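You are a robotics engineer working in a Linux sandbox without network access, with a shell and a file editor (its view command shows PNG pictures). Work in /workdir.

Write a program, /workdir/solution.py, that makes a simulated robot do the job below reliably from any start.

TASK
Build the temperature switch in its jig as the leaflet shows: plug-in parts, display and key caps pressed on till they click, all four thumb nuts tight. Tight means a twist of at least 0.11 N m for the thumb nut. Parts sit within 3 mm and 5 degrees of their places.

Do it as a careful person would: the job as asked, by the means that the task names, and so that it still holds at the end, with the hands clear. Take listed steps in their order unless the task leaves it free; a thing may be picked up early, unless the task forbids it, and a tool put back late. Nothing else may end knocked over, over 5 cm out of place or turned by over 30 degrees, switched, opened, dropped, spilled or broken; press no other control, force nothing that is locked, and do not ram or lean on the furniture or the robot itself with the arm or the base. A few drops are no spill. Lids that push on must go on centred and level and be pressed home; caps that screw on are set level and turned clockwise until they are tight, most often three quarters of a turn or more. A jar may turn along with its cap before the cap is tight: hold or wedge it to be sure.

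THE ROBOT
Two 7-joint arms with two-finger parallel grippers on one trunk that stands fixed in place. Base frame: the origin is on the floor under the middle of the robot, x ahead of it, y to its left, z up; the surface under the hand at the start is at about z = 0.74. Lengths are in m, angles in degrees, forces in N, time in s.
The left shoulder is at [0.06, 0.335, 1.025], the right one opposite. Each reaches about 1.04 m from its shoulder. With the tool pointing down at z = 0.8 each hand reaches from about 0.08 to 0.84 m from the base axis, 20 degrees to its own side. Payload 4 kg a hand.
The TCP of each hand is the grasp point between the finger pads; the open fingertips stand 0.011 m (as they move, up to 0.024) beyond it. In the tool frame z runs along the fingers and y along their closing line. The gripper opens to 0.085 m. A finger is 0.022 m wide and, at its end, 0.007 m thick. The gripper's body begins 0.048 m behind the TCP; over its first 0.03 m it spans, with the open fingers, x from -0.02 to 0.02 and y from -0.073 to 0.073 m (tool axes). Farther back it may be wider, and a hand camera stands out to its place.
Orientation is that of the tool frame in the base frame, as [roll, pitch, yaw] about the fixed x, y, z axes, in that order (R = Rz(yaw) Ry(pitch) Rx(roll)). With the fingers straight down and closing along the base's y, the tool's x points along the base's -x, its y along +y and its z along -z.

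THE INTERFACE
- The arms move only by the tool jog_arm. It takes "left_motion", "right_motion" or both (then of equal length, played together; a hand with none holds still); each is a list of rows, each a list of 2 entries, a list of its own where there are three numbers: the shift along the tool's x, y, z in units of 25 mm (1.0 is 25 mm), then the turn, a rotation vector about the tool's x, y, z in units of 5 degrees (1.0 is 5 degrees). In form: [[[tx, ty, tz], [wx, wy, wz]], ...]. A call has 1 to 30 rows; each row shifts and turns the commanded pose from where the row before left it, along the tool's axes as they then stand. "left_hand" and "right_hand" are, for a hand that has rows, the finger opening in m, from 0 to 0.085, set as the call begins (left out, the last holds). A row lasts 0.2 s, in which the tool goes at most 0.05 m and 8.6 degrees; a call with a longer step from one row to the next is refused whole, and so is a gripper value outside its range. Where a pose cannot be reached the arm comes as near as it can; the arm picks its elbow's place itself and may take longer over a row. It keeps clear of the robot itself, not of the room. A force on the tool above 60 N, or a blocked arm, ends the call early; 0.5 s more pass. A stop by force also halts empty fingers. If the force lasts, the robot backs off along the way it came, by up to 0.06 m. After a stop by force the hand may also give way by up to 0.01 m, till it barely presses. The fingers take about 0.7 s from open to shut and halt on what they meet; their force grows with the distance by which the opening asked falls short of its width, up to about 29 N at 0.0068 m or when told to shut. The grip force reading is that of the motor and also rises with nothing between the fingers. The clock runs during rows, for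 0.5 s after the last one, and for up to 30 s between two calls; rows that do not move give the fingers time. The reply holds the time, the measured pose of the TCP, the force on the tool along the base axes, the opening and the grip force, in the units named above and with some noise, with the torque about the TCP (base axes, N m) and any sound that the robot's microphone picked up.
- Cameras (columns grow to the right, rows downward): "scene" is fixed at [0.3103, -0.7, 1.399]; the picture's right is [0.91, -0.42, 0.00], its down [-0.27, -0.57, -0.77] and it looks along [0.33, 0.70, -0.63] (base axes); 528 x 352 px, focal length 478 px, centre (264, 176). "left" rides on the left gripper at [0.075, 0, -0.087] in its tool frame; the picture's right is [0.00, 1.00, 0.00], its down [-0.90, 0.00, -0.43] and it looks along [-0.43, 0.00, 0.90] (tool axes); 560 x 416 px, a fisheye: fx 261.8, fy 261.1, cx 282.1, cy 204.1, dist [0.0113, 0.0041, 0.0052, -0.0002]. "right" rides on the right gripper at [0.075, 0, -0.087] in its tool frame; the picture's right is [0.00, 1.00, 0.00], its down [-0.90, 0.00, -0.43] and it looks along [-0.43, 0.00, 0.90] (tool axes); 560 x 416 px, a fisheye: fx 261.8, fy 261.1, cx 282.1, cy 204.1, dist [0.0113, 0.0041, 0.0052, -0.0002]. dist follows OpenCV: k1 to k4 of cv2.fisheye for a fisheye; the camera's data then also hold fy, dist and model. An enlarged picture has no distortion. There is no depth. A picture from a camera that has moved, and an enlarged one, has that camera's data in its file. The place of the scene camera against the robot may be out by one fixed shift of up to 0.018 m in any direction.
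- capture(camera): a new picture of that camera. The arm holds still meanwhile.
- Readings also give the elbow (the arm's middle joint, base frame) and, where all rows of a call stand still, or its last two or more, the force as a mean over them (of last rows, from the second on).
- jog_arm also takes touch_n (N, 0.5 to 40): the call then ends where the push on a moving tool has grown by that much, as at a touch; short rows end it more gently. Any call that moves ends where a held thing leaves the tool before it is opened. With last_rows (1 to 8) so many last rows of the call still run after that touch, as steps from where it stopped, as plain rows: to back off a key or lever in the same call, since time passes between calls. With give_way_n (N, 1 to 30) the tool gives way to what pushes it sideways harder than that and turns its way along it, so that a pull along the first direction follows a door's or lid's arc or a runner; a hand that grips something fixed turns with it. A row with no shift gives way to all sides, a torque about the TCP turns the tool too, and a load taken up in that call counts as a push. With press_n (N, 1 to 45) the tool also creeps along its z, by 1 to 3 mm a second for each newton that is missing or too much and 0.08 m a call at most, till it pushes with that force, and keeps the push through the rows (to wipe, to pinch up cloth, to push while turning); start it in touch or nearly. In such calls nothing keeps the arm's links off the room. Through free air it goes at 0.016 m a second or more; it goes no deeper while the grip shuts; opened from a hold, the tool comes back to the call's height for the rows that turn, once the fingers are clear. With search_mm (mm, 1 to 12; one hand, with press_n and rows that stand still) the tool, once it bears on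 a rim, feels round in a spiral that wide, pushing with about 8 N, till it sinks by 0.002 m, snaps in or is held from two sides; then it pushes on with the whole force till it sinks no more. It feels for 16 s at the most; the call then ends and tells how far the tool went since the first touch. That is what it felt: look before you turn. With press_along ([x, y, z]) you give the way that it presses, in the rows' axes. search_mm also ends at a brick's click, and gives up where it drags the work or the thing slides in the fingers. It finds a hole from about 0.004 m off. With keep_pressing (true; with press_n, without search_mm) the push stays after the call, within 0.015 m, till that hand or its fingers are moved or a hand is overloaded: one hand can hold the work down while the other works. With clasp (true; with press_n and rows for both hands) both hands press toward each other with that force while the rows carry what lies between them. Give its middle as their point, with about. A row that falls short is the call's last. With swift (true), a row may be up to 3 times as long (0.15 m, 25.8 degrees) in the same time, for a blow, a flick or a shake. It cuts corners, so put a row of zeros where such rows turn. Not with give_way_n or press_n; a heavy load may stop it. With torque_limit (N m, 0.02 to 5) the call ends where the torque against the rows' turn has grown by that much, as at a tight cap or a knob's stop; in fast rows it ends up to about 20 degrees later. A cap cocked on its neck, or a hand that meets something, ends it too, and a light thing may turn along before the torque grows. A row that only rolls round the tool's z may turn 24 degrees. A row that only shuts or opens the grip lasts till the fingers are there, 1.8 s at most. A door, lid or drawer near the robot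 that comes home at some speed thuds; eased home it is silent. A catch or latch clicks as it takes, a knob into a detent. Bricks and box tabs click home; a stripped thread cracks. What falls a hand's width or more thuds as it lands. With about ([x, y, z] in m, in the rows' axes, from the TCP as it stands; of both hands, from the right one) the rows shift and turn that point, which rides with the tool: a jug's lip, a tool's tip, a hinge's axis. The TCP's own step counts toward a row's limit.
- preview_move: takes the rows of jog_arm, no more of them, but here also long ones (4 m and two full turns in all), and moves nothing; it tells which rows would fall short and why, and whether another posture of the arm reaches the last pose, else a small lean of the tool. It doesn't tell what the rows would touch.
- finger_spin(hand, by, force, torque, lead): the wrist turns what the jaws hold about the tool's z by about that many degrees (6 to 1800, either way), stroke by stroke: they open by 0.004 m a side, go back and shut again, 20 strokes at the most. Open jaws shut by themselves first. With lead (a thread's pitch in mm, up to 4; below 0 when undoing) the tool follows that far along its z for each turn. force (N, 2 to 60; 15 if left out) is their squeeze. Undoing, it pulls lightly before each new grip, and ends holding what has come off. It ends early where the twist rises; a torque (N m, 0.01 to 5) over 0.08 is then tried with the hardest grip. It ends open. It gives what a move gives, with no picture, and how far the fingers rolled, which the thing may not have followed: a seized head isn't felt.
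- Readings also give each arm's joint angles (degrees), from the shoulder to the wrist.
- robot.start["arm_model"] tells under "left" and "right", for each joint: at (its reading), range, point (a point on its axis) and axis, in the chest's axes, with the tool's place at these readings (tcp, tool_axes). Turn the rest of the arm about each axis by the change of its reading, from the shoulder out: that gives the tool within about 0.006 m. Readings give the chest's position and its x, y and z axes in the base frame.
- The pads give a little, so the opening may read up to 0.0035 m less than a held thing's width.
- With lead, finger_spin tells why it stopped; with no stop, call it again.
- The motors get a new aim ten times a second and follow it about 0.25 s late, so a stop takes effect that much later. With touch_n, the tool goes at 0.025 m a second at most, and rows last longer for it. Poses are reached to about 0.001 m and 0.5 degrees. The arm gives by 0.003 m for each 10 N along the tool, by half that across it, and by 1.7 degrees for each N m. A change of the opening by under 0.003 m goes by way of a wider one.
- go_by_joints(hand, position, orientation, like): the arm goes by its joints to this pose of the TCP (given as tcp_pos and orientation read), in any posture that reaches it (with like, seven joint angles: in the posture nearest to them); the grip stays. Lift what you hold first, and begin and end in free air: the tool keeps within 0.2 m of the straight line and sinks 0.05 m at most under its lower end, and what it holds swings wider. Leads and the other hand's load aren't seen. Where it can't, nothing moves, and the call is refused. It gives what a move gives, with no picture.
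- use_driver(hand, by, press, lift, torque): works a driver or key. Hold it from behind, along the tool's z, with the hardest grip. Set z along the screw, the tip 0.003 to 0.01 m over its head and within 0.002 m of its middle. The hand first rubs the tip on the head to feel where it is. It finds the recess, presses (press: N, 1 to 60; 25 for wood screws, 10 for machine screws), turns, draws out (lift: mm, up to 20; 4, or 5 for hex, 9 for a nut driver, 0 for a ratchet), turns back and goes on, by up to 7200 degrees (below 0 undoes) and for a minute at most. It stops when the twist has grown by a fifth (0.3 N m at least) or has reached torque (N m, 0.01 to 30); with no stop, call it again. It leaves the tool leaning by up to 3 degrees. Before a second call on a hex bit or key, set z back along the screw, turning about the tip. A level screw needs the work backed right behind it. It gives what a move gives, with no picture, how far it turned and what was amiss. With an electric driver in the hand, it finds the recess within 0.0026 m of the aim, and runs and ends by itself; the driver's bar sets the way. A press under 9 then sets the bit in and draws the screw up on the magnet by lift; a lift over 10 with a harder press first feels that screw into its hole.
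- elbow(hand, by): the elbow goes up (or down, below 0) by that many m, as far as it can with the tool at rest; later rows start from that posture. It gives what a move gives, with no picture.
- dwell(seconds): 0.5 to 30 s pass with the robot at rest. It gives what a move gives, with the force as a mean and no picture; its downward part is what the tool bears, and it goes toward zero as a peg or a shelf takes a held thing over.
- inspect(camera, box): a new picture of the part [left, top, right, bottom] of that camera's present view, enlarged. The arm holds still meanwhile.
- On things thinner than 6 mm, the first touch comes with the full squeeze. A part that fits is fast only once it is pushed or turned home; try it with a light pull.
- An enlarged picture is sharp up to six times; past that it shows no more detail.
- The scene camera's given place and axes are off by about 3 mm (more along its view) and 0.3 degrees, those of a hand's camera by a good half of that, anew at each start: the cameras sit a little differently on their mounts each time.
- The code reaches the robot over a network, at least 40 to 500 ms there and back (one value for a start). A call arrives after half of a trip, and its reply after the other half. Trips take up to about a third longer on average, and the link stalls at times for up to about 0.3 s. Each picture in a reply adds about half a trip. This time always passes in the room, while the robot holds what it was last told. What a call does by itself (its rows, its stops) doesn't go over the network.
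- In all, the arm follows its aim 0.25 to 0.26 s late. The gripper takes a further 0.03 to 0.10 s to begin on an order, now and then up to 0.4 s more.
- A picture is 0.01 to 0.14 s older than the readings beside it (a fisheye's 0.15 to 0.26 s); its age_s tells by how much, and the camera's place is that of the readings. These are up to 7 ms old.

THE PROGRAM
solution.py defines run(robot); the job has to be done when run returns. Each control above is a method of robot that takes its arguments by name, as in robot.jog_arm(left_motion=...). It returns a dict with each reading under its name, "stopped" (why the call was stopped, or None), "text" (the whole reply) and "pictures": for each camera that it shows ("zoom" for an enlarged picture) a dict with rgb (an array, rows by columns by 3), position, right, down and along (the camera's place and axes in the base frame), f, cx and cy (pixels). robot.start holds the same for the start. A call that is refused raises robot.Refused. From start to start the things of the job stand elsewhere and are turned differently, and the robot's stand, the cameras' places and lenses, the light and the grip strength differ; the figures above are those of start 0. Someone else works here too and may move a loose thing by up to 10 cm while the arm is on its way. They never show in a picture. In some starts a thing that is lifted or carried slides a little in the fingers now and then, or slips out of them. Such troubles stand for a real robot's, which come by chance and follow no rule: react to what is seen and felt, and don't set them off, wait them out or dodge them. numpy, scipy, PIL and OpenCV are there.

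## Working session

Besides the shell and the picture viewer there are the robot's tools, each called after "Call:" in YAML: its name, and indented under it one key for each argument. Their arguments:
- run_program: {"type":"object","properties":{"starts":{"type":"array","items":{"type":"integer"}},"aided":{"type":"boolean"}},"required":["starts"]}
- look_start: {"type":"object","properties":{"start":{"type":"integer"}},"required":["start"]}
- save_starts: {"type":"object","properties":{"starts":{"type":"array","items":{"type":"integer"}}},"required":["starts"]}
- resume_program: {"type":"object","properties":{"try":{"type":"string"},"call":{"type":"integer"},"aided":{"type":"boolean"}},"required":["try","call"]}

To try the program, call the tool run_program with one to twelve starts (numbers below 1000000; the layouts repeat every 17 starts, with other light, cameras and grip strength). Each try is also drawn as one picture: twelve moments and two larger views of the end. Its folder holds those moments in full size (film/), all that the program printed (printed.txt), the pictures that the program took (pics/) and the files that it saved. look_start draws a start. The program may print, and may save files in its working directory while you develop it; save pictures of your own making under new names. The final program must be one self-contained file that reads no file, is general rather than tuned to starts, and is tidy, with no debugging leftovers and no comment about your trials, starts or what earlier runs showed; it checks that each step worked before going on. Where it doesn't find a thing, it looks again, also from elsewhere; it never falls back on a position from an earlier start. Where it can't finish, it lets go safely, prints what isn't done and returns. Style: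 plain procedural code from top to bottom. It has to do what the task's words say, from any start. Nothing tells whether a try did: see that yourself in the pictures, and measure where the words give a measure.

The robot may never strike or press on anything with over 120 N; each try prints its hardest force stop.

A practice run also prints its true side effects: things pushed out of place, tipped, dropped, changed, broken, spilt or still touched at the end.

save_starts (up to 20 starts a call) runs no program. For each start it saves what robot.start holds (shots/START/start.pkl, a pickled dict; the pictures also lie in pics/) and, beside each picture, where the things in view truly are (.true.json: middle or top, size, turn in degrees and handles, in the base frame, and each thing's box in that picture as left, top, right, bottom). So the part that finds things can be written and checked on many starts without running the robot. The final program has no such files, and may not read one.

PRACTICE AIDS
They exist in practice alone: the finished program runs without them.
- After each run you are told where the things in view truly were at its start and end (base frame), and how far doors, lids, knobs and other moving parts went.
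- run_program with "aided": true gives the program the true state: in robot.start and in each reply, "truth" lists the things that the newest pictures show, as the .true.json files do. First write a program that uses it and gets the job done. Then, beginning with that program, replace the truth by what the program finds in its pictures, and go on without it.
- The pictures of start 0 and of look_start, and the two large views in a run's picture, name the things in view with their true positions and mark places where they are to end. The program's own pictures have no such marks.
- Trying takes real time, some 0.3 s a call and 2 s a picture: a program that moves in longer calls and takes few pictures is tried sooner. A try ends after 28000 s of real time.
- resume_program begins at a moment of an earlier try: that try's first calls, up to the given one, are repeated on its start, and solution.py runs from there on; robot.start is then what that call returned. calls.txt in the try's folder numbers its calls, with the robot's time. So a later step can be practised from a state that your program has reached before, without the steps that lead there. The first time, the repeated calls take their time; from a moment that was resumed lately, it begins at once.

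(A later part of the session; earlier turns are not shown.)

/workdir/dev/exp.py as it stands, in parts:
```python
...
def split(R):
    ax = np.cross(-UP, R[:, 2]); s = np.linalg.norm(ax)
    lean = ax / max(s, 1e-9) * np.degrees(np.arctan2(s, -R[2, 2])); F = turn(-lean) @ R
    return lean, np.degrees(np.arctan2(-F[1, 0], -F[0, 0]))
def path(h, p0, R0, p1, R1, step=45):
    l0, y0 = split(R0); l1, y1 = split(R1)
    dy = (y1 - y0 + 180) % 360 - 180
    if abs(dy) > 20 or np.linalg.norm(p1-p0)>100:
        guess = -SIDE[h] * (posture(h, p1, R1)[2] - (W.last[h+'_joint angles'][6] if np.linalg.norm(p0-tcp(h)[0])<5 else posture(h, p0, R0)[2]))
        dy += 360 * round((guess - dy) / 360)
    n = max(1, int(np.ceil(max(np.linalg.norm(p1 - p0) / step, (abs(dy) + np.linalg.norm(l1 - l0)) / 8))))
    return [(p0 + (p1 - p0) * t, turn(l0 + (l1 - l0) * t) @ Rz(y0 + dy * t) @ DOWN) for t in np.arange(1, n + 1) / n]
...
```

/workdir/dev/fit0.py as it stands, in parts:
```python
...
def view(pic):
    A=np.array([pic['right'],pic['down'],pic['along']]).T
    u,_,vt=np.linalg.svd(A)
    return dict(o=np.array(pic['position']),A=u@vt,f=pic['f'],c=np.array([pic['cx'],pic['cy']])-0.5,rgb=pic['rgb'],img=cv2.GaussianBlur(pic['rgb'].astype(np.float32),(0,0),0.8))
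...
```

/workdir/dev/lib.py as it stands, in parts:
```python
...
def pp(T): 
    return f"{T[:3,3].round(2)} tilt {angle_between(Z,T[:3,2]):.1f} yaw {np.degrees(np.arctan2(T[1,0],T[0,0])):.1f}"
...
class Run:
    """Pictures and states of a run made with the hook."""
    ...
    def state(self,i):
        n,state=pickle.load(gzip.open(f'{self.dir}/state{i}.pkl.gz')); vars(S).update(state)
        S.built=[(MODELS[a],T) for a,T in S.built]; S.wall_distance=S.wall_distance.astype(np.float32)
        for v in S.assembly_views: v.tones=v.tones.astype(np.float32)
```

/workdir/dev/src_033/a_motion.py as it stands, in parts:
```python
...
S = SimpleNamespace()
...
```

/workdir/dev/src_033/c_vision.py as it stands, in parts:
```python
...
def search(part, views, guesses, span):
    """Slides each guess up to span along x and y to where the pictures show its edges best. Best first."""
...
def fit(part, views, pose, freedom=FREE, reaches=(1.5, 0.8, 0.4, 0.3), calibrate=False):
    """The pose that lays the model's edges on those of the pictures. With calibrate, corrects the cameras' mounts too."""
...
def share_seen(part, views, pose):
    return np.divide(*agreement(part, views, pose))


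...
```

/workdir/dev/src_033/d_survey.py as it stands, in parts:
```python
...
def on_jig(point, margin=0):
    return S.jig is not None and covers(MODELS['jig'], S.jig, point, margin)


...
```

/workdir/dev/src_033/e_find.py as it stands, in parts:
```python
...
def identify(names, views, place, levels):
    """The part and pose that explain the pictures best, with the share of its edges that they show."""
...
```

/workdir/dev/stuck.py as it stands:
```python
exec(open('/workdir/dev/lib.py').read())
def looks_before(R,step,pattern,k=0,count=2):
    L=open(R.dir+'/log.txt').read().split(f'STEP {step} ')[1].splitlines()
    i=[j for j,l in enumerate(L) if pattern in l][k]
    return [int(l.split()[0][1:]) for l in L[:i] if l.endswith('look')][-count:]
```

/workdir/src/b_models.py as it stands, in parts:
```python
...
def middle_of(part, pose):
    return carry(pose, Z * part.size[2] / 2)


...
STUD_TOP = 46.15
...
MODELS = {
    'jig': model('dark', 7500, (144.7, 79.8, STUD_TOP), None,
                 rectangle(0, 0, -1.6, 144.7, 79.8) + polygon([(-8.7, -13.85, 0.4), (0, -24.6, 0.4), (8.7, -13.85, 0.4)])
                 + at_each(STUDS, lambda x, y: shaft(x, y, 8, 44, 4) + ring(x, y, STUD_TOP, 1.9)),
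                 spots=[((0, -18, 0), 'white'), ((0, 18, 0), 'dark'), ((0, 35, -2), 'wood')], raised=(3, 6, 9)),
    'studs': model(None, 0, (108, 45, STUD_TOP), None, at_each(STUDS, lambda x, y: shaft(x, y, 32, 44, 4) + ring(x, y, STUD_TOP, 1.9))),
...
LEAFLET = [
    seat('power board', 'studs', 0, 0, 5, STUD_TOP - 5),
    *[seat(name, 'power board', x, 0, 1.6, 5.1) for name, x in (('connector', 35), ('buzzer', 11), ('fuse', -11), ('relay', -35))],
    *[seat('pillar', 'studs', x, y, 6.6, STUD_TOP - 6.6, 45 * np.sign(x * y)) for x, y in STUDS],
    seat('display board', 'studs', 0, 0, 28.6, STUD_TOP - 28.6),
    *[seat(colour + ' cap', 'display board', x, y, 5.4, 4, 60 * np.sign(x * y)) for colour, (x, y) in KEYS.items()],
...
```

```bash
cd /workdir; for s in "49 14" "8 12" "13 18" "10 1" "1 13"; do set -- $s; echo "=== start $1 step $2"; awk "/^STEP $2 /,/^END $2 /" runs/034_start$1/log.txt | grep -v '^    #' | cut -c1-230 | head -28; done
```

```text
=== start 49 step 14
STEP 14 display call 1006 t 2230.5
  identify [7.5s] ['relay', 'display', 'blue cap'] 2v at [488.81 -62.24 759.6 ] -> display 0.75 [490.32 -61.78 751.18] tilt 1.6 yaw 102.9
  examine [7.6s] display -> display [489.98 -62.11 750.6 ] tilt 0.0 yaw 102.9 TRUE [('display module', [0.0, 0.1, 0.6], 103.0, 0)]
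  choose_grasp [0.0s] right cost 0.8 direct gap 32 w 24.0 [489.98 -62.11 780.2 ] lean [ 0. -0.] yaw -77.1
  pick_up [0.1s] True share 0.95 [-0.23  0.   29.42] tilt 180.0 yaw 180.0
  DROP display [-7.48 14.65] first 5
  identify [27.2s] ['relay', 'display', 'blue cap'] 2v at [583.64  84.23 802.75] -> blue cap 0.78 [578.12 103.22 790.85] tilt 2.0 yaw 37.6
  examine [27.3s] display -> NONE
  chart [2.6s] dar104(661,256) dar11296(679,419) dar124(649,107) dar130(665,187) dar1670(680,424) dar2236(603,25) dar422(435,496) gre18(614,14) red11(565,21) red11(610,16) red243(577,10) red2551(568,96) whi15582(874,218) whi33(654
  identify [26.4s] ['relay', 'display', 'blue cap'] 2v at [601.05  91.33 796.6 ] -> relay 0.00 [601.05  91.33 750.6 ] tilt 0.0 yaw 0.0
  examine [26.5s] display -> NONE
  chart [2.3s] dar106(639,569) dar1226(575,539) dar137(661,257) dar140(788,536) dar151(477,-439) dar161(623,109) dar1676(685,418) dar177(738,564) dar208(447,499) dar294(591,130) dar6990(658,422) dar764(478,-391) dar9448(715,-362) 
  identify [24.7s] ['relay', 'display', 'blue cap'] 2v at [603.32  93.32 796.6 ] -> relay 0.00 [603.32  93.32 750.6 ] tilt 0.0 yaw 0.0
  examine [24.8s] display -> NONE
  chart [2.7s] dar10868(682,413) dar134(666,187) dar1434(599,124) dar1750(462,-412) dar1802(617,66) dar204(618,27) dar3550(502,-417) dar412(646,129) dar4388(609,50) dar603(645,100) gre22(614,126) gre22(614,14) red24(606,126) red98
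  identify [2.8s] ['relay', 'display', 'blue cap'] 2v at [645.18 100.21 759.6 ] -> relay 0.00 [645.18 100.21 750.6 ] tilt 0.0 yaw 0.0
  examine [2.8s] display -> NONE
  identify [2.9s] ['relay', 'display', 'blue cap'] 2v at [659.94 335.13 753.6 ] -> relay 0.00 [659.94 335.13 750.6 ] tilt 0.0 yaw 0.0
  examine [3.0s] display -> NONE
  identify [2.7s] ['relay', 'display', 'blue cap'] 2v at [645.59 129.12 759.6 ] -> relay 0.00 [645.59 129.12 750.6 ] tilt 0.0 yaw 0.0
  examine [2.8s] display -> NONE
  identify [3.0s] ['relay', 'display', 'blue cap'] 2v at [578.75 194.4  753.6 ] -> relay 0.00 [578.75 194.4  750.6 ] tilt 0.0 yaw 0.0
  examine [3.1s] display -> NONE
  identify [2.4s] ['relay', 'display', 'blue cap'] 2v at [663.95 194.44 753.6 ] -> relay 0.00 [663.95 194.44 750.6 ] tilt 0.0 yaw 0.0
  examine [2.5s] display -> NONE
  identify [2.2s] ['relay', 'display', 'blue cap'] 2v at [578.97 264.89 753.6 ] -> relay 0.00 [578.97 264.89 750.6 ] tilt 0.0 yaw 0.0
  examine [2.3s] display -> NONE
  identify [2.0s] ['relay', 'display', 'blue cap'] 2v at [ 462.34 -412.01  759.6 ] -> relay 0.00 [ 462.34 -412.01  739.6 ] tilt 0.0 yaw 0.0
=== start 8 step 12
STEP 12 blue cap call 465 t 1065.0
  identify [3.0s] ['relay', 'display', 'blue cap'] 2v at [ 595.89 -127.01  759.9 ] -> blue cap 0.72 [ 596.14 -126.94  751.27] tilt 2.0 yaw -9.9
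  examine [3.1s] blue cap -> blue cap [ 595.97 -127.23  750.9 ] tilt 0.0 yaw -24.3 TRUE [('key cap', [0.0, 0.2, 0.2], -157.0, 0)]
  choose_grasp [0.1s] right cost 1.4 direct gap 19 w 10.8 [ 595.97 -127.23  778.86] lean [ 0. -0.] yaw -99.3
  pick_up [0.1s] True share 0.88 [ 0.57  0.   28.39] tilt 180.0 yaw 0.0
  DROP blue cap [ 11.31 -16.25] first 10
  identify [27.3s] ['relay', 'display', 'blue cap'] 2v at [589.57 -11.73 803.05] -> relay 0.49 [582.58 -11.79 760.95] tilt 171.8 yaw -88.8
  identify [56.3s] ['relay', 'display', 'blue cap'] 4v at [589.57 -11.73 803.05] -> blue cap 0.50 [578.14   9.51 788.31] tilt 84.4 yaw 2.7
  examine [83.7s] blue cap -> NONE
  chart [1.9s] blu834(680,-35) dar10798(593,468) dar10819(761,134) dar150(584,-90) dar1716(447,445) dar173(691,-44) dar332(840,434) dar334(683,-16) dar3524(607,-2) gre17(615,27) red160(516,-156) red30(560,-74) red5378(583,-28) whi
  identify [25.2s] ['relay', 'display', 'blue cap'] 2v at [584.76 -45.59 796.9 ] -> blue cap 0.63 [587.34 -44.23 790.56] tilt 69.6 yaw -49.9
  identify [57.4s] ['relay', 'display', 'blue cap'] 4v at [584.76 -45.59 796.9 ] -> display 0.63 [590.01 -30.04 786.69] tilt 174.6 yaw -89.8
  examine [82.7s] blue cap -> NONE
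  chart [2.6s] blu838(681,-34) dar11575(764,129) dar16546(629,494) dar206(785,561) dar328(684,-15) dar526(590,-89) dar685(680,-50) dar796(591,29) dar982(544,555) gre12(615,26) red1326(586,9) red136(516,-157) whi2406(852,-226) whi5
  identify [29.7s] ['relay', 'display', 'blue cap'] 2v at [584.78 -45.81 796.9 ] -> blue cap 0.68 [578.67 -50.88 795.97] tilt 110.4 yaw 130.4
  identify [61.0s] ['relay', 'display', 'blue cap'] 4v at [584.78 -45.81 796.9 ] -> display 0.66 [589.99 -30.78 789.51] tilt 174.2 yaw 90.2
  examine [90.8s] blue cap -> NONE
  chart [2.1s] blu822(680,-35) dar104(603,447) dar10730(759,137) dar114(667,88) dar1324(617,-28) dar165(691,-43) dar1676(445,422) dar215(618,12) dar2392(817,443) dar3358(568,445) red171(517,-158) red7469(580,-32) whi12701(891,-193
  identify [2.3s] ['relay', 'display', 'blue cap'] 2v at [666.64  88.17 759.9 ] -> relay 0.00 [666.64  88.17 750.9 ] tilt 0.0 yaw 0.0
  examine [2.4s] blue cap -> NONE
  identify [5.4s] ['relay', 'display', 'blue cap'] 2v at [691.46 -42.64 759.9 ] -> display 0.85 [680.18 -35.14 750.59] tilt 1.3 yaw 57.4
  examine [5.5s] blue cap -> NONE
  identify [2.4s] ['relay', 'display', 'blue cap'] 2v at [ 517.27 -157.66  759.9 ] -> relay 0.00 [ 517.27 -157.66  750.9 ] tilt 0.0 yaw 0.0
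  examine [2.4s] blue cap -> NONE
  identify [2.4s] ['relay', 'display', 'blue cap'] 2v at [770.14 -48.11 759.9 ] -> relay 0.00 [770.14 -48.11 750.9 ] tilt 0.0 yaw 0.0
  examine [2.4s] blue cap -> NONE
  identify [2.5s] ['relay', 'display', 'blue cap'] 2v at [ 566.13 -192.22  759.9 ] -> relay 0.00 [ 566.13 -192.22  750.9 ] tilt 0.0 yaw 0.0
  examine [2.6s] blue cap -> NONE
=== start 13 step 18
STEP 18 nut call 1215 t 3423.0
  identify [1.9s] ['nut', 'yellow cap'] 2v at [ 780.04 -176.84  759.6 ] -> nut 0.85 [ 779.96 -177.14  750.75] tilt 0.8 yaw -16.0
  examine [2.0s] nut -> nut [ 780.05 -177.04  750.6 ] tilt 0.0 yaw -28.0
  choose_grasp [1.7s] right cost 50.5 FETCH up [0. 0. 1.] gap 24 w 15.0 [ 777.54 -178.61  777.14] lean [ 4.2 -6.8] yaw -148.0
  pick_up [0.1s] True share 0.85 [-1.21  0.   26.4 ] tilt 172.0 yaw 60.2
  choose_spot [1.2s] [ 558.25 -101.75  776.91] lean [ 5.7 -5.7] yaw -135.0 rise 0.0
  identify [2.6s] ['nut', 'yellow cap'] 2v at [ 560.32 -100.13  755.98] -> nut 0.79 [ 560.43 -100.15  750.88] tilt 0.8 yaw -16.5
  examine [2.7s] nut -> nut [ 560.45 -100.11  750.6 ] tilt 0.0 yaw -35.5
  choose_grasp [0.0s] right cost 0.5 direct gap 23 w 15.0 [ 560.45 -100.11  780.54] lean [-0.  0.] yaw -125.5
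  pick_up [0.1s] True share 0.86 [ 0.69  0.   29.59] tilt 180.0 yaw 180.0
  DROP nut [-11.72 -15.11] first 5
  identify [5.9s] ['nut', 'yellow cap'] 2v at [600.79  56.41 802.75] -> yellow cap 0.62 [588.6   52.35 807.46] tilt 81.6 yaw 151.8
  examine [6.0s] nut -> NONE
  chart [2.3s] blu220(571,67) dar10148(587,10) dar111(665,207) dar1149(446,466) dar2037(559,489) dar2108(814,486) whi14(563,32) whi18(562,1) whi2404(854,-174) whi43(563,32) whi52(563,14) whi9767(873,207) yel197(718,-252) yel228(55
  identify [3.1s] ['nut', 'yellow cap'] 2v at [ 718.32 -252.39  759.6 ] -> nut 0.87 [ 718.05 -252.28  750.56] tilt 0.9 yaw 10.1
  examine [3.2s] nut -> nut [ 718.15 -252.11  750.6 ] tilt 0.0 yaw 20.4
  choose_grasp [0.1s] right cost 0.5 direct gap 23 w 15.0 [ 718.15 -252.11  780.54] lean [-0.  0.] yaw -159.6
  pick_up [0.1s] True share 0.87 [-0.05  0.   29.93] tilt 180.0 yaw 180.0
  measure_in_hand [0.2s] True [-0.22  0.02 29.93] tilt 180.0 yaw -180.0 agree 0.77
  insert [0.2s] True clicked False err [-0.78 -0.29  3.07]
  tighten [0.2s] True
  check_assembly [0.3s] nut True share 0.8  | studs [0.09 0.07] | power board [0.38 0.18] | display board [0.27 0.65] | cover [0.58 0.5 ]
END 18 nut True
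=== start 10 step 1
STEP 1 connector call 68 t 128.7
  identify [2.9s] ['connector', 'green cap'] 2v at [516.67 -13.56 759.9 ] -> connector 0.83 [516.68 -13.23 751.03] tilt 1.4 yaw 96.9
  examine [2.9s] connector -> connector [516.97 -13.11 750.9 ] tilt 0.0 yaw 96.6 TRUE [('output connector', [0.0, 0.1, 0.1], 97.0, 0)]
  choose_grasp [0.0s] left cost 31.7 direct gap 28 w 20.0 [516.97 -13.11 781.82] lean [-0.  0.] yaw 96.6
  pick_up [0.1s] True share 0.92 [ 0.2   0.   30.41] tilt 180.0 yaw 0.0
  DROP connector [-17.66   2.86] first 1
  identify [16.9s] ['connector', 'green cap'] 2v at [ 573.38 -111.94  803.05] -> connector 0.65 [ 589.85 -114.34  767.55] tilt 170.8 yaw -89.9
  examine [17.0s] connector -> connector [ 589.85 -114.34  767.55] tilt 170.8 yaw -89.9
  choose_grasp [3.7s] left cost 371.4 FETCH up [-0.94  0.   -0.34] gap 29 w 20.0 [ 589.88 -102.84  783.73] lean [-54.2   0.1] yaw 90.1
  pick_up [0.1s] False share 0.58 
  identify [13.3s] ['connector', 'green cap'] 2v at [ 589.83 -115.61  759.7 ] -> connector 0.66 [ 591.06 -115.77  767.15] tilt 175.6 yaw 89.6
  examine [13.4s] connector -> connector [ 591.06 -115.77  767.15] tilt 175.6 yaw 89.6
  choose_grasp [3.6s] left cost 427.4 FETCH up [ 0.   -0.98 -0.17] gap 21 w 11.8 [ 580.42 -114.44  784.31] lean [ -3.4 -48.7] yaw 1.6
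  pick_up [0.0s] False share 0.55 
  identify [15.2s] ['connector', 'green cap'] 2v at [ 590.88 -116.35  759.23] -> connector 0.71 [ 590.97 -116.55  766.62] tilt 172.8 yaw -90.5
  examine [15.2s] connector -> connector [ 590.97 -116.55  766.62] tilt 172.8 yaw -90.5
  choose_grasp [3.8s] left cost 486.4 FETCH up [ 0.    0.94 -0.34] gap 21 w 11.8 [ 582.84 -114.29  784.62] lean [ -5.9 -43. ] yaw -177.7
  pick_up [0.0s] False share 0.55 
  identify [16.4s] ['connector', 'green cap'] 2v at [ 590.67 -117.5   758.73] -> connector 0.62 [ 590.84 -115.67  767.6 ] tilt 170.4 yaw -89.8
  examine [16.4s] connector -> connector [ 590.84 -115.67  767.6 ] tilt 170.4 yaw -89.8
  choose_grasp [4.1s] right cost 386.0 FETCH up [ 0.    0.98 -0.17] gap 21 w 11.8 [ 583.43 -112.29  787.78] lean [ -9.  -23.3] yaw 2.1
  pick_up [0.1s] False share 0.49 
  identify [17.4s] ['connector', 'green cap'] 2v at [ 590.73 -116.99  759.77] -> connector 0.63 [ 589.12 -113.74  772.89] tilt 169.9 yaw -90.1
  examine [17.5s] connector -> connector [ 589.12 -113.74  772.89] tilt 169.9 yaw -90.1
  choose_grasp [4.0s] right cost 208.6 FETCH up [-0.94  0.   -0.34] gap 29 w 20.0 [ 589.17 -105.15  790.8 ] lean [-18.1   0.1] yaw -90.1
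  pick_up [0.1s] False share 0.56 
  identify [16.4s] ['connector', 'green cap'] 2v at [ 589.11 -115.13  765.06] -> connector 0.68 [ 589.92 -116.52  766.73] tilt 173.2 yaw -90.1
  examine [16.4s] connector -> connector [ 589.92 -116.52  766.73] tilt 173.2 yaw -90.1
=== start 1 step 13
STEP 13 red cap call 599 t 1397.1
  identify [0.7s] ['red cap'] 2v at [ 804.02 -207.32  759.8 ] -> red cap 0.75 [ 809.25 -203.91  739.93] tilt 0.7 yaw 11.3
  examine [0.7s] red cap -> red cap [ 809.43 -203.91  739.8 ] tilt 0.0 yaw 16.5 TRUE [('key cap', [-0.4, -0.1, 0.3], 127.0, 0)]
  choose_grasp [2.3s] right cost 52.0 FETCH up [0. 0. 1.] gap 20 w 10.8 [ 812.65 -203.82  767.16] lean [  0.4 -16. ] yaw -178.5
  pick_up [0.1s] True share 0.84 [-10.7    0.    25.56] tilt 164.0 yaw -15.6
  choose_spot [1.3s] [662.29 -97.71 778.32] lean [ 11.3 -11.3] yaw -135.0 rise 0.0
  identify [0.4s] ['red cap'] 2v at [ 660.46 -100.19  756.71] -> red cap 0.79 [660.6  -99.81 751.51] tilt 0.6 yaw -16.9
  examine [0.4s] red cap -> red cap [660.46 -99.78 750.8 ] tilt 0.0 yaw -27.6 TRUE [('key cap', [-0.5, -0.2, 0.3], 170.0, 0)]
  choose_grasp [0.0s] right cost 2.5 direct gap 19 w 10.8 [660.46 -99.78 778.76] lean [0. 0.] yaw -147.6
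  pick_up [0.1s] True share 0.81 [-0.05  0.   27.76] tilt 180.0 yaw 180.0
  DROP red cap [17.43 -7.1 ] first 10
  identify [2.8s] ['red cap'] 2v at [619.48  96.02 802.95] -> red cap 0.53 [604.6   93.58 782.33] tilt 96.4 yaw 93.7
  identify [5.1s] ['red cap'] 4v at [619.48  96.02 802.95] -> red cap 0.47 [614.52 102.   759.75] tilt 86.2 yaw 1.4
  examine [8.0s] red cap -> NONE
  chart [2.3s] blu380(734,337) blu824(548,-46) dar100(669,256) dar10038(767,363) dar116(664,188) dar134(734,337) dar1426(768,363) dar2392(604,28) dar270(562,-52) dar382(442,497) dar716(560,-41) dar870(617,70) red123(669,96) red570
  identify [0.3s] ['red cap'] 2v at [668.89  96.48 759.8 ] -> red cap 0.67 [669.04  96.14 761.9 ] tilt 179.4 yaw 12.8
  examine [0.4s] red cap -> red cap [669.04  96.14 761.9 ] tilt 179.4 yaw 12.8 TRUE [('key cap', [-0.0, -0.2, 1.0], 162.0, 0)]
  choose_grasp [2.3s] left cost 209.3 FETCH up [-0.24  0.91 -0.34] gap 20 w 10.8 [668.72  87.02 776.66] lean [ 8.6 -0.2] yaw 87.8
  pick_up [0.1s] True share 0.74 [-7.18  0.   15.85] tilt 8.0 yaw -104.9
  choose_spot [1.2s] [ 660.   -103.81  773.71] lean [-62.   0.] yaw 90.0 rise 0.0
  identify [1.0s] ['red cap'] 2v at [ 659.6  -119.69  758.09] -> red cap 0.80 [ 662.22 -121.9   756.47] tilt 91.3 yaw 178.5
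  identify [2.0s] ['red cap'] 4v at [ 659.6  -119.69  758.09] -> red cap 0.71 [ 662.17 -121.83  756.4 ] tilt 93.3 yaw 178.3
  examine [3.1s] red cap -> red cap [ 662.17 -121.83  756.4 ] tilt 93.3 yaw 178.3 TRUE [('key cap', [-0.3, -0.1, -0.1], 178.0, 92)]
  choose_grasp [0.8s] right cost 56.9 FETCH up [0.01 0.34 0.94] gap 20 w 10.8 [ 662.6  -107.09  777.27] lean [-11.3   0.3] yaw -91.7
  pick_up [0.1s] True share 0.86 [-9.82  0.   22.85] tilt 98.0 yaw -90.2
  choose_spot [1.1s] [587.56 327.56 772.54] lean [ 43.8 -43.8] yaw -135.0 rise 0.5
  identify [0.3s] ['red cap'] 2v at [600.04 339.51 758.53] -> red cap 0.71 [597.69 336.5  750.69] tilt 0.9 yaw -17.8
  examine [0.4s] red cap -> red cap [597.82 336.42 750.8 ] tilt 0.0 yaw -35.9 TRUE [('key cap', [0.2, -0.4, 0.3], 154.0, 0)]
```

```bash
cd /workdir; cat > /tmp/v.py <<'E'
exec(open('/workdir/dev/stuck.py').read())
ims=[]
for name,step,k in (('034_start49',14,2),('034_start8',12,3),('034_start8',12,4),('034_start10',1,1),('034_start13',18,2)):
    R=Run(name); R.state(step)
    ns=looks_before(R,step,'identify',k,2); print(name,ns)
    for n in ns:
        v=R.view(n); ims.append(cv2.resize(v.rgb[...,::-1],(380,380)))
cv2.imwrite('/tmp/a.png',np.vstack([np.hstack(ims[0::2]),np.hstack(ims[1::2])]))
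E
python3 /tmp/v.py
```

```text
034_start49 [1046, 1048]
034_start8 [509, 511]
034_start8 [513, 515]
034_start10 [86, 88]
034_start13 [1249, 1251]
```

View /tmp/a.png

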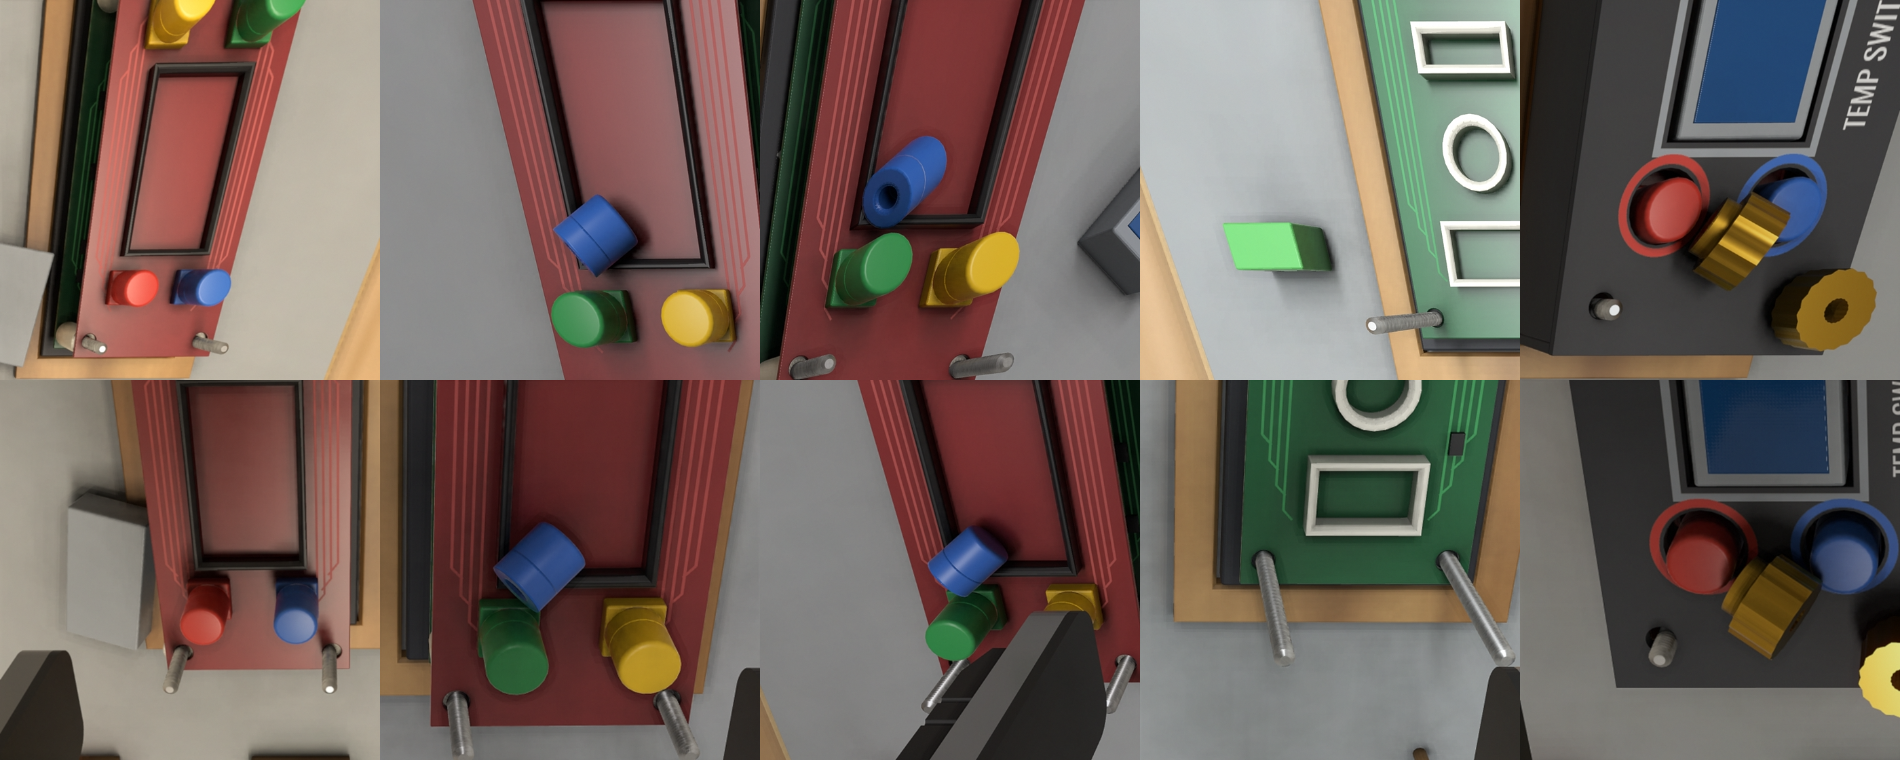

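```bash
cd /workdir; cat > dev/t25.py <<'E'
"""share of on-jig matches in the old assembly views"""
exec(open('/workdir/dev/stuck.py').read())
import re
for d in sorted(glob.glob('/workdir/runs/034_*')):
    name=os.path.basename(d); R=Run(name); txt=open(d+'/log.txt').read()
    for m in re.finditer(r'STEP (\d+) (.*?) call',txt):
        step=int(m[1]); body=txt.split(f'STEP {step} ')[1].split('\nSTEP ')[0].splitlines()
        if not any('DROP' in l for l in body): continue
        R.state(step); cnt=0; looks=[]; after=False
        for l in body:
            if l.endswith('look'): looks.append(int(l.split()[0][1:]))
            if 'DROP' in l: after=True
            g=re.search(r"identify .* (\d)v at \[(.*?)\] -> (.*?) (\d\.\d+) \[(.*?)\] tilt (\S+) yaw",l)
            if g and after and cnt<2:
                place=np.array(g[2].split(),float); P=np.array(g[5].split(),float)
                if not on_jig(P) or float(g[4])<0.5: continue
                cnt+=1
                views=[R.view(n) for n in looks[-int(g[1]):]]
                part=MODELS[LEAFLET[step].name]
                levels=np.arange(S.mat,S.jig[2,3]+STUD_TOP+2,3)
                sh,nm,pose=identify([LEAFLET[step].name],views,place,levels)
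                old=share_seen(part,S.assembly_views,pose); old2=share_seen(part,S.assembly_views,fit(part,S.assembly_views,pose,(.5,.5,.5,1,1,1),(.8,.4)))
                tr=[(t['name'],np.linalg.norm(np.array(t['centre'])*1000-middle_of(part,pose)).round(1)) for t in views[0].truth if np.linalg.norm(np.array(t['centre'])*1000-middle_of(part,pose))<12]
                print(name,step,nm,f'was {g[3]} {g[4]} | now {sh:.2f} old {old:.2f} {old2:.2f}',pp(pose),tr,flush=True)
E
timeout 570 python3 dev/t25.py
```

```text
034_start1 10 green cap was green cap 0.85 | now 0.86 old 0.20 0.24 [566.21  39.49 786.91] tilt 2.3 yaw 1.5 [('key cap', np.float64(0.6))]
034_start1 10 green cap was green cap 0.73 | now 0.70 old 0.24 0.25 [566.2   39.47 786.65] tilt 1.1 yaw -36.3 [('key cap', np.float64(0.7))]
034_start1 11 yellow cap was yellow cap 0.65 | now 0.57 old 0.43 0.47 [602.45  30.96 788.63] tilt 86.5 yaw -179.8 []
034_start1 11 yellow cap was yellow cap 0.72 | now 0.73 old 0.21 0.26 [593.64  87.07 792.62] tilt 89.5 yaw -90.5 [('key cap', np.float64(0.8))]
034_start1 12 blue cap was blue cap 0.75 | now 0.74 old 0.37 0.37 [581.98  96.2  790.89] tilt 6.5 yaw -13.9 [('key cap', np.float64(0.3))]
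034_start1 13 red cap was red cap 0.53 | now 0.53 old 0.26 0.34 [605.02  94.01 778.09] tilt 93.9 yaw 95.8 []
034_start1 13 red cap was red cap 0.55 | now 0.51 old 0.37 0.44 [605.01 105.45 767.11] tilt 81.3 yaw 176.0 []
034_start10 1 connector was connector 0.65 | now 0.60 old 0.39 0.61 [ 588.96 -111.98  772.91] tilt 169.9 yaw 89.8 []
034_start10 1 connector was connector 0.66 | now 0.66 old 0.22 0.38 [ 591.05 -115.74  767.23] tilt 175.7 yaw -90.2 []
034_start13 5 pillar was pillar 0.88 | now 0.88 old 0.15 0.15 [628.13 -34.51 755.1 ] tilt 0.3 yaw 13.4 [('board pillar', np.float64(0.5))]
034_start13 6 pillar was pillar 0.79 | now 0.79 old 0.18 0.20 [581.09  75.18 762.94] tilt 0.1 yaw 33.8 [('board pillar', np.float64(1.1))]
034_start13 7 pillar was pillar 0.82 | now 0.82 old 0.23 0.21 [602.24  72.49 763.65] tilt 0.2 yaw 169.6 [('board pillar', np.float64(0.7))]
034_start13 8 pillar was pillar 0.83 | now 0.83 old 0.15 0.15 [554.52 -45.44 754.3 ] tilt 0.5 yaw 21.3 [('board pillar', np.float64(0.9))]
034_start13 9 display board was display board 0.76 | now 0.76 old 0.23 0.23 [580.67  26.9  792.35] tilt 17.7 yaw -93.1 [('display board', np.float64(4.1))]
034_start13 10 green cap was connector 0.50 | now 0.00 old 0.32 0.33 [592.72 -19.49 750.6 ] tilt 0.0 yaw 0.0 []
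034_start13 11 yellow cap was yellow cap 0.60 | now 0.57 old 0.41 0.42 [601.1   -4.84 791.78] tilt 91.7 yaw 3.5 []
034_start13 11 yellow cap was yellow cap 0.51 | now 0.49 old 0.46 0.57 [601.63 -17.23 789.98] tilt 95.3 yaw 178.0 []
034_start13 12 blue cap was relay 0.55 | now 0.53 old 0.43 0.49 [578.77  58.39 787.68] tilt 83.2 yaw 2.8 []
034_start13 12 blue cap was relay 0.56 | now 0.67 old 0.19 0.20 [586.85  49.94 791.7 ] tilt 72.9 yaw 116.6 [('key cap', np.float64(0.8))]
034_start13 13 red cap was red cap 0.61 | now 0.58 old 0.22 0.24 [609.71  62.27 768.51] tilt 85.8 yaw 97.0 []
034_start13 14 display was display 0.71 | now 0.66 old 0.26 0.28 [585.49  30.31 801.59] tilt 89.7 yaw 89.8 [('display module', np.float64(0.5))]
034_start13 14 display was display 0.64 | now 0.64 old 0.28 0.33 [585.19  30.18 801.32] tilt 89.9 yaw -90.4 [('display module', np.float64(0.7))]
034_start13 16 nut was nut 0.70 | now 0.69 old 0.20 0.22 [628.04 -48.93 755.23] tilt 0.3 yaw 4.3 []
034_start13 18 nut was yellow cap 0.62 | now 0.55 old 0.16 0.15 [589.86  57.22 800.15] tilt 40.2 yaw -8.1 []
034_start35 1 connector was connector 0.62 | now 0.62 old 0.40 0.46 [589.86  34.18 768.36] tilt 168.8 yaw -90.0 []
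034_start35 1 connector was connector 0.64 | now 0.65 old 0.21 0.38 [588.74  32.15 773.37] tilt 175.4 yaw 90.3 []
034_start35 2 buzzer was buzzer 0.60 | now 0.52 old 0.46 0.53 [585.66  79.1  769.16] tilt 101.4 yaw 89.2 [('power board', np.float64(10.8))]
034_start35 2 buzzer was buzzer 0.70 | now 0.70 old 0.21 0.25 [589.75 104.07 778.69] tilt 177.9 yaw 175.3 [('buzzer', np.float64(0.2))]
034_start35 3 fuse was fuse 0.84 | now 0.83 old 0.26 0.37 [593.75  89.98 764.12] tilt 1.0 yaw -89.7 [('blade fuse', np.float64(0.2))]
034_start35 5 pillar was pillar 0.87 | now 0.87 old 0.15 0.15 [599.88   1.49 754.78] tilt 0.2 yaw 142.4 [('board pillar', np.float64(0.5))]
034_start35 6 pillar was pillar 0.88 | now 0.88 old 0.13 0.15 [555.21 113.31 755.03] tilt 0.1 yaw 148.4 [('board pillar', np.float64(0.4))]
034_start35 9 display board was display board 0.67 | now 0.67 old 0.21 0.23 [585.44  74.33 792.46] tilt 35.9 yaw -89.9 [('display board', np.float64(3.6))]
034_start35 9 display board was display board 0.59 | now 0.59 old 0.20 0.22 [585.37  74.23 792.27] tilt 35.8 yaw -89.9 [('display board', np.float64(3.8))]
034_start35 10 green cap was green cap 0.78 | now 0.77 old 0.11 0.12 [592.52  27.83 792.87] tilt 92.0 yaw -39.9 [('key cap', np.float64(0.5))]
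034_start35 10 green cap was green cap 0.69 | now 0.70 old 0.11 0.12 [592.67  27.65 792.37] tilt 90.4 yaw -41.5 [('key cap', np.float64(0.7))]
034_start35 11 yellow cap was yellow cap 0.57 | now 0.58 old 0.30 0.31 [604.69  38.46 771.25] tilt 84.6 yaw 2.6 []
034_start35 12 blue cap was blue cap 0.78 | now 0.79 old 0.24 0.26 [567.97 103.8  787.4 ] tilt 2.3 yaw 13.4 [('key cap', np.float64(0.4))]
034_start35 12 blue cap was blue cap 0.83 | now 0.83 old 0.23 0.26 [567.62 103.43 787.19] tilt 3.1 yaw -25.7 [('key cap', np.float64(0.4))]
034_start35 13 red cap was red cap 0.69 | now 0.68 old 0.53 0.57 [602.54 108.24 787.74] tilt 88.0 yaw -179.4 []
034_start46 14 display was display 0.86 | now 0.86 old 0.27 0.27 [601.87  65.71 790.54] tilt 0.2 yaw -93.9 [('display module', np.float64(0.8))]
034_start46 15 cover was cover 0.73 | now 0.74 old 0.19 0.20 [590.17  55.97 772.71] tilt 13.9 yaw -88.1 [('case cover', np.float64(0.4))]
034_start46 16 nut was nut 0.58 | now 0.53 old 0.31 0.37 [602.42  35.38 804.1 ] tilt 158.4 yaw -7.3 [('key cap', np.float64(2.4))]
034_start46 16 nut was yellow cap 0.53 | now 0.44 old 0.31 0.35 [595.68  33.91 798.76] tilt 89.7 yaw 114.5 [('key cap', np.float64(2.2))]
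034_start46 18 nut was nut 0.82 | now 0.82 old 0.15 0.16 [598.54 132.45 797.45] tilt 1.3 yaw 5.5 []
034_start46 19 nut was nut 0.56 | now 0.56 old 0.08 0.08 [567.74  -2.04 760.23] tilt 98.6 yaw 7.4 []
034_start49 5 pillar was pillar 0.52 | now 0.51 old 0.30 0.30 [610.94  14.34 774.45] tilt 167.3 yaw 173.0 []
034_start49 6 pillar was pillar 0.71 | now 0.72 old 0.23 0.26 [575.68 126.04 763.03] tilt 0.1 yaw -140.2 [('board pillar', np.float64(1.0))]
034_start49 8 pillar was pillar 0.63 | now 0.62 old 0.45 0.51 [572.91   1.41 751.27] tilt 87.3 yaw -89.6 []
034_start49 9 display board was display board 0.72 | now 0.72 old 0.25 0.26 [584.88  74.16 792.2 ] tilt 34.8 yaw -89.8 [('display board', np.float64(4.1))]
034_start49 9 display board was display board 0.68 | now 0.67 old 0.23 0.25 [584.8   74.04 792.12] tilt 35.4 yaw -89.9 [('display board', np.float64(4.2))]
034_start49 10 green cap was green cap 0.76 | now 0.75 old 0.25 0.27 [572.97  28.65 788.57] tilt 23.6 yaw 5.6 [('key cap', np.float64(1.1))]
034_start49 11 yellow cap was yellow cap 0.61 | now 0.60 old 0.38 0.48 [601.95  43.3  787.71] tilt 89.4 yaw 1.0 []
034_start49 11 yellow cap was yellow cap 0.51 | now 0.52 old 0.48 0.53 [601.67  32.6  789.19] tilt 89.3 yaw 178.4 []
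034_start49 12 blue cap was blue cap 0.81 | now 0.81 old 0.19 0.24 [596.61 104.66 791.35] tilt 70.0 yaw -87.6 [('key cap', np.float64(0.7))]
034_start49 12 blue cap was blue cap 0.62 | now 0.63 old 0.18 0.24 [596.64 104.6  791.35] tilt 70.2 yaw -86.5 [('key cap', np.float64(0.8))]
034_start49 13 red cap was red cap 0.56 | now 0.57 old 0.25 0.33 [609.3  113.55 767.15] tilt 84.0 yaw -89.1 []
034_start49 14 display was blue cap 0.78 | now 0.00 old 0.24 0.30 [583.64  84.23 750.6 ] tilt 0.0 yaw 0.0 []
034_start8 10 green cap was connector 0.59 | now 0.56 old 0.41 0.41 [572.3  -64.6  786.33] tilt 100.9 yaw -90.9 []
034_start8 10 green cap was green cap 0.56 | now 0.55 old 0.37 0.52 [578.5  -57.93 789.59] tilt 91.2 yaw -179.8 []
034_start8 11 yellow cap was nut 0.57 | now 0.60 old 0.44 0.56 [606.53 -63.55 788.89] tilt 88.9 yaw -90.7 []
034_start8 11 yellow cap was yellow cap 0.55 | now 0.55 old 0.41 0.54 [606.75 -63.54 788.97] tilt 91.3 yaw -90.1 []
034_start8 12 blue cap was blue cap 0.50 | now 0.49 old 0.46 0.46 [578.93  -1.3  789.59] tilt 95.6 yaw 2.6 []
034_start8 12 blue cap was blue cap 0.63 | now 0.62 old 0.42 0.39 [587.66 -43.94 790.48] tilt 73.9 yaw 132.3 [('key cap', np.float64(2.1))]
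034_start9 6 pillar was pillar 0.62 | now 0.62 old 0.36 0.46 [618.83 -50.92 761.38] tilt 89.9 yaw 0.2 []
034_start9 7 pillar was pillar 0.52 | now 0.52 old 0.30 0.34 [649.07 -59.93 800.82] tilt 165.8 yaw -159.6 []
034_start9 7 pillar was pillar 0.61 | now 0.61 old 0.40 0.62 [674.69 -47.76 754.05] tilt 90.2 yaw -0.1 []
034_start9 8 pillar was pillar 0.56 | now 0.56 old 0.25 0.42 [ 618.02 -129.63  764.52] tilt 89.9 yaw 180.0 []
```

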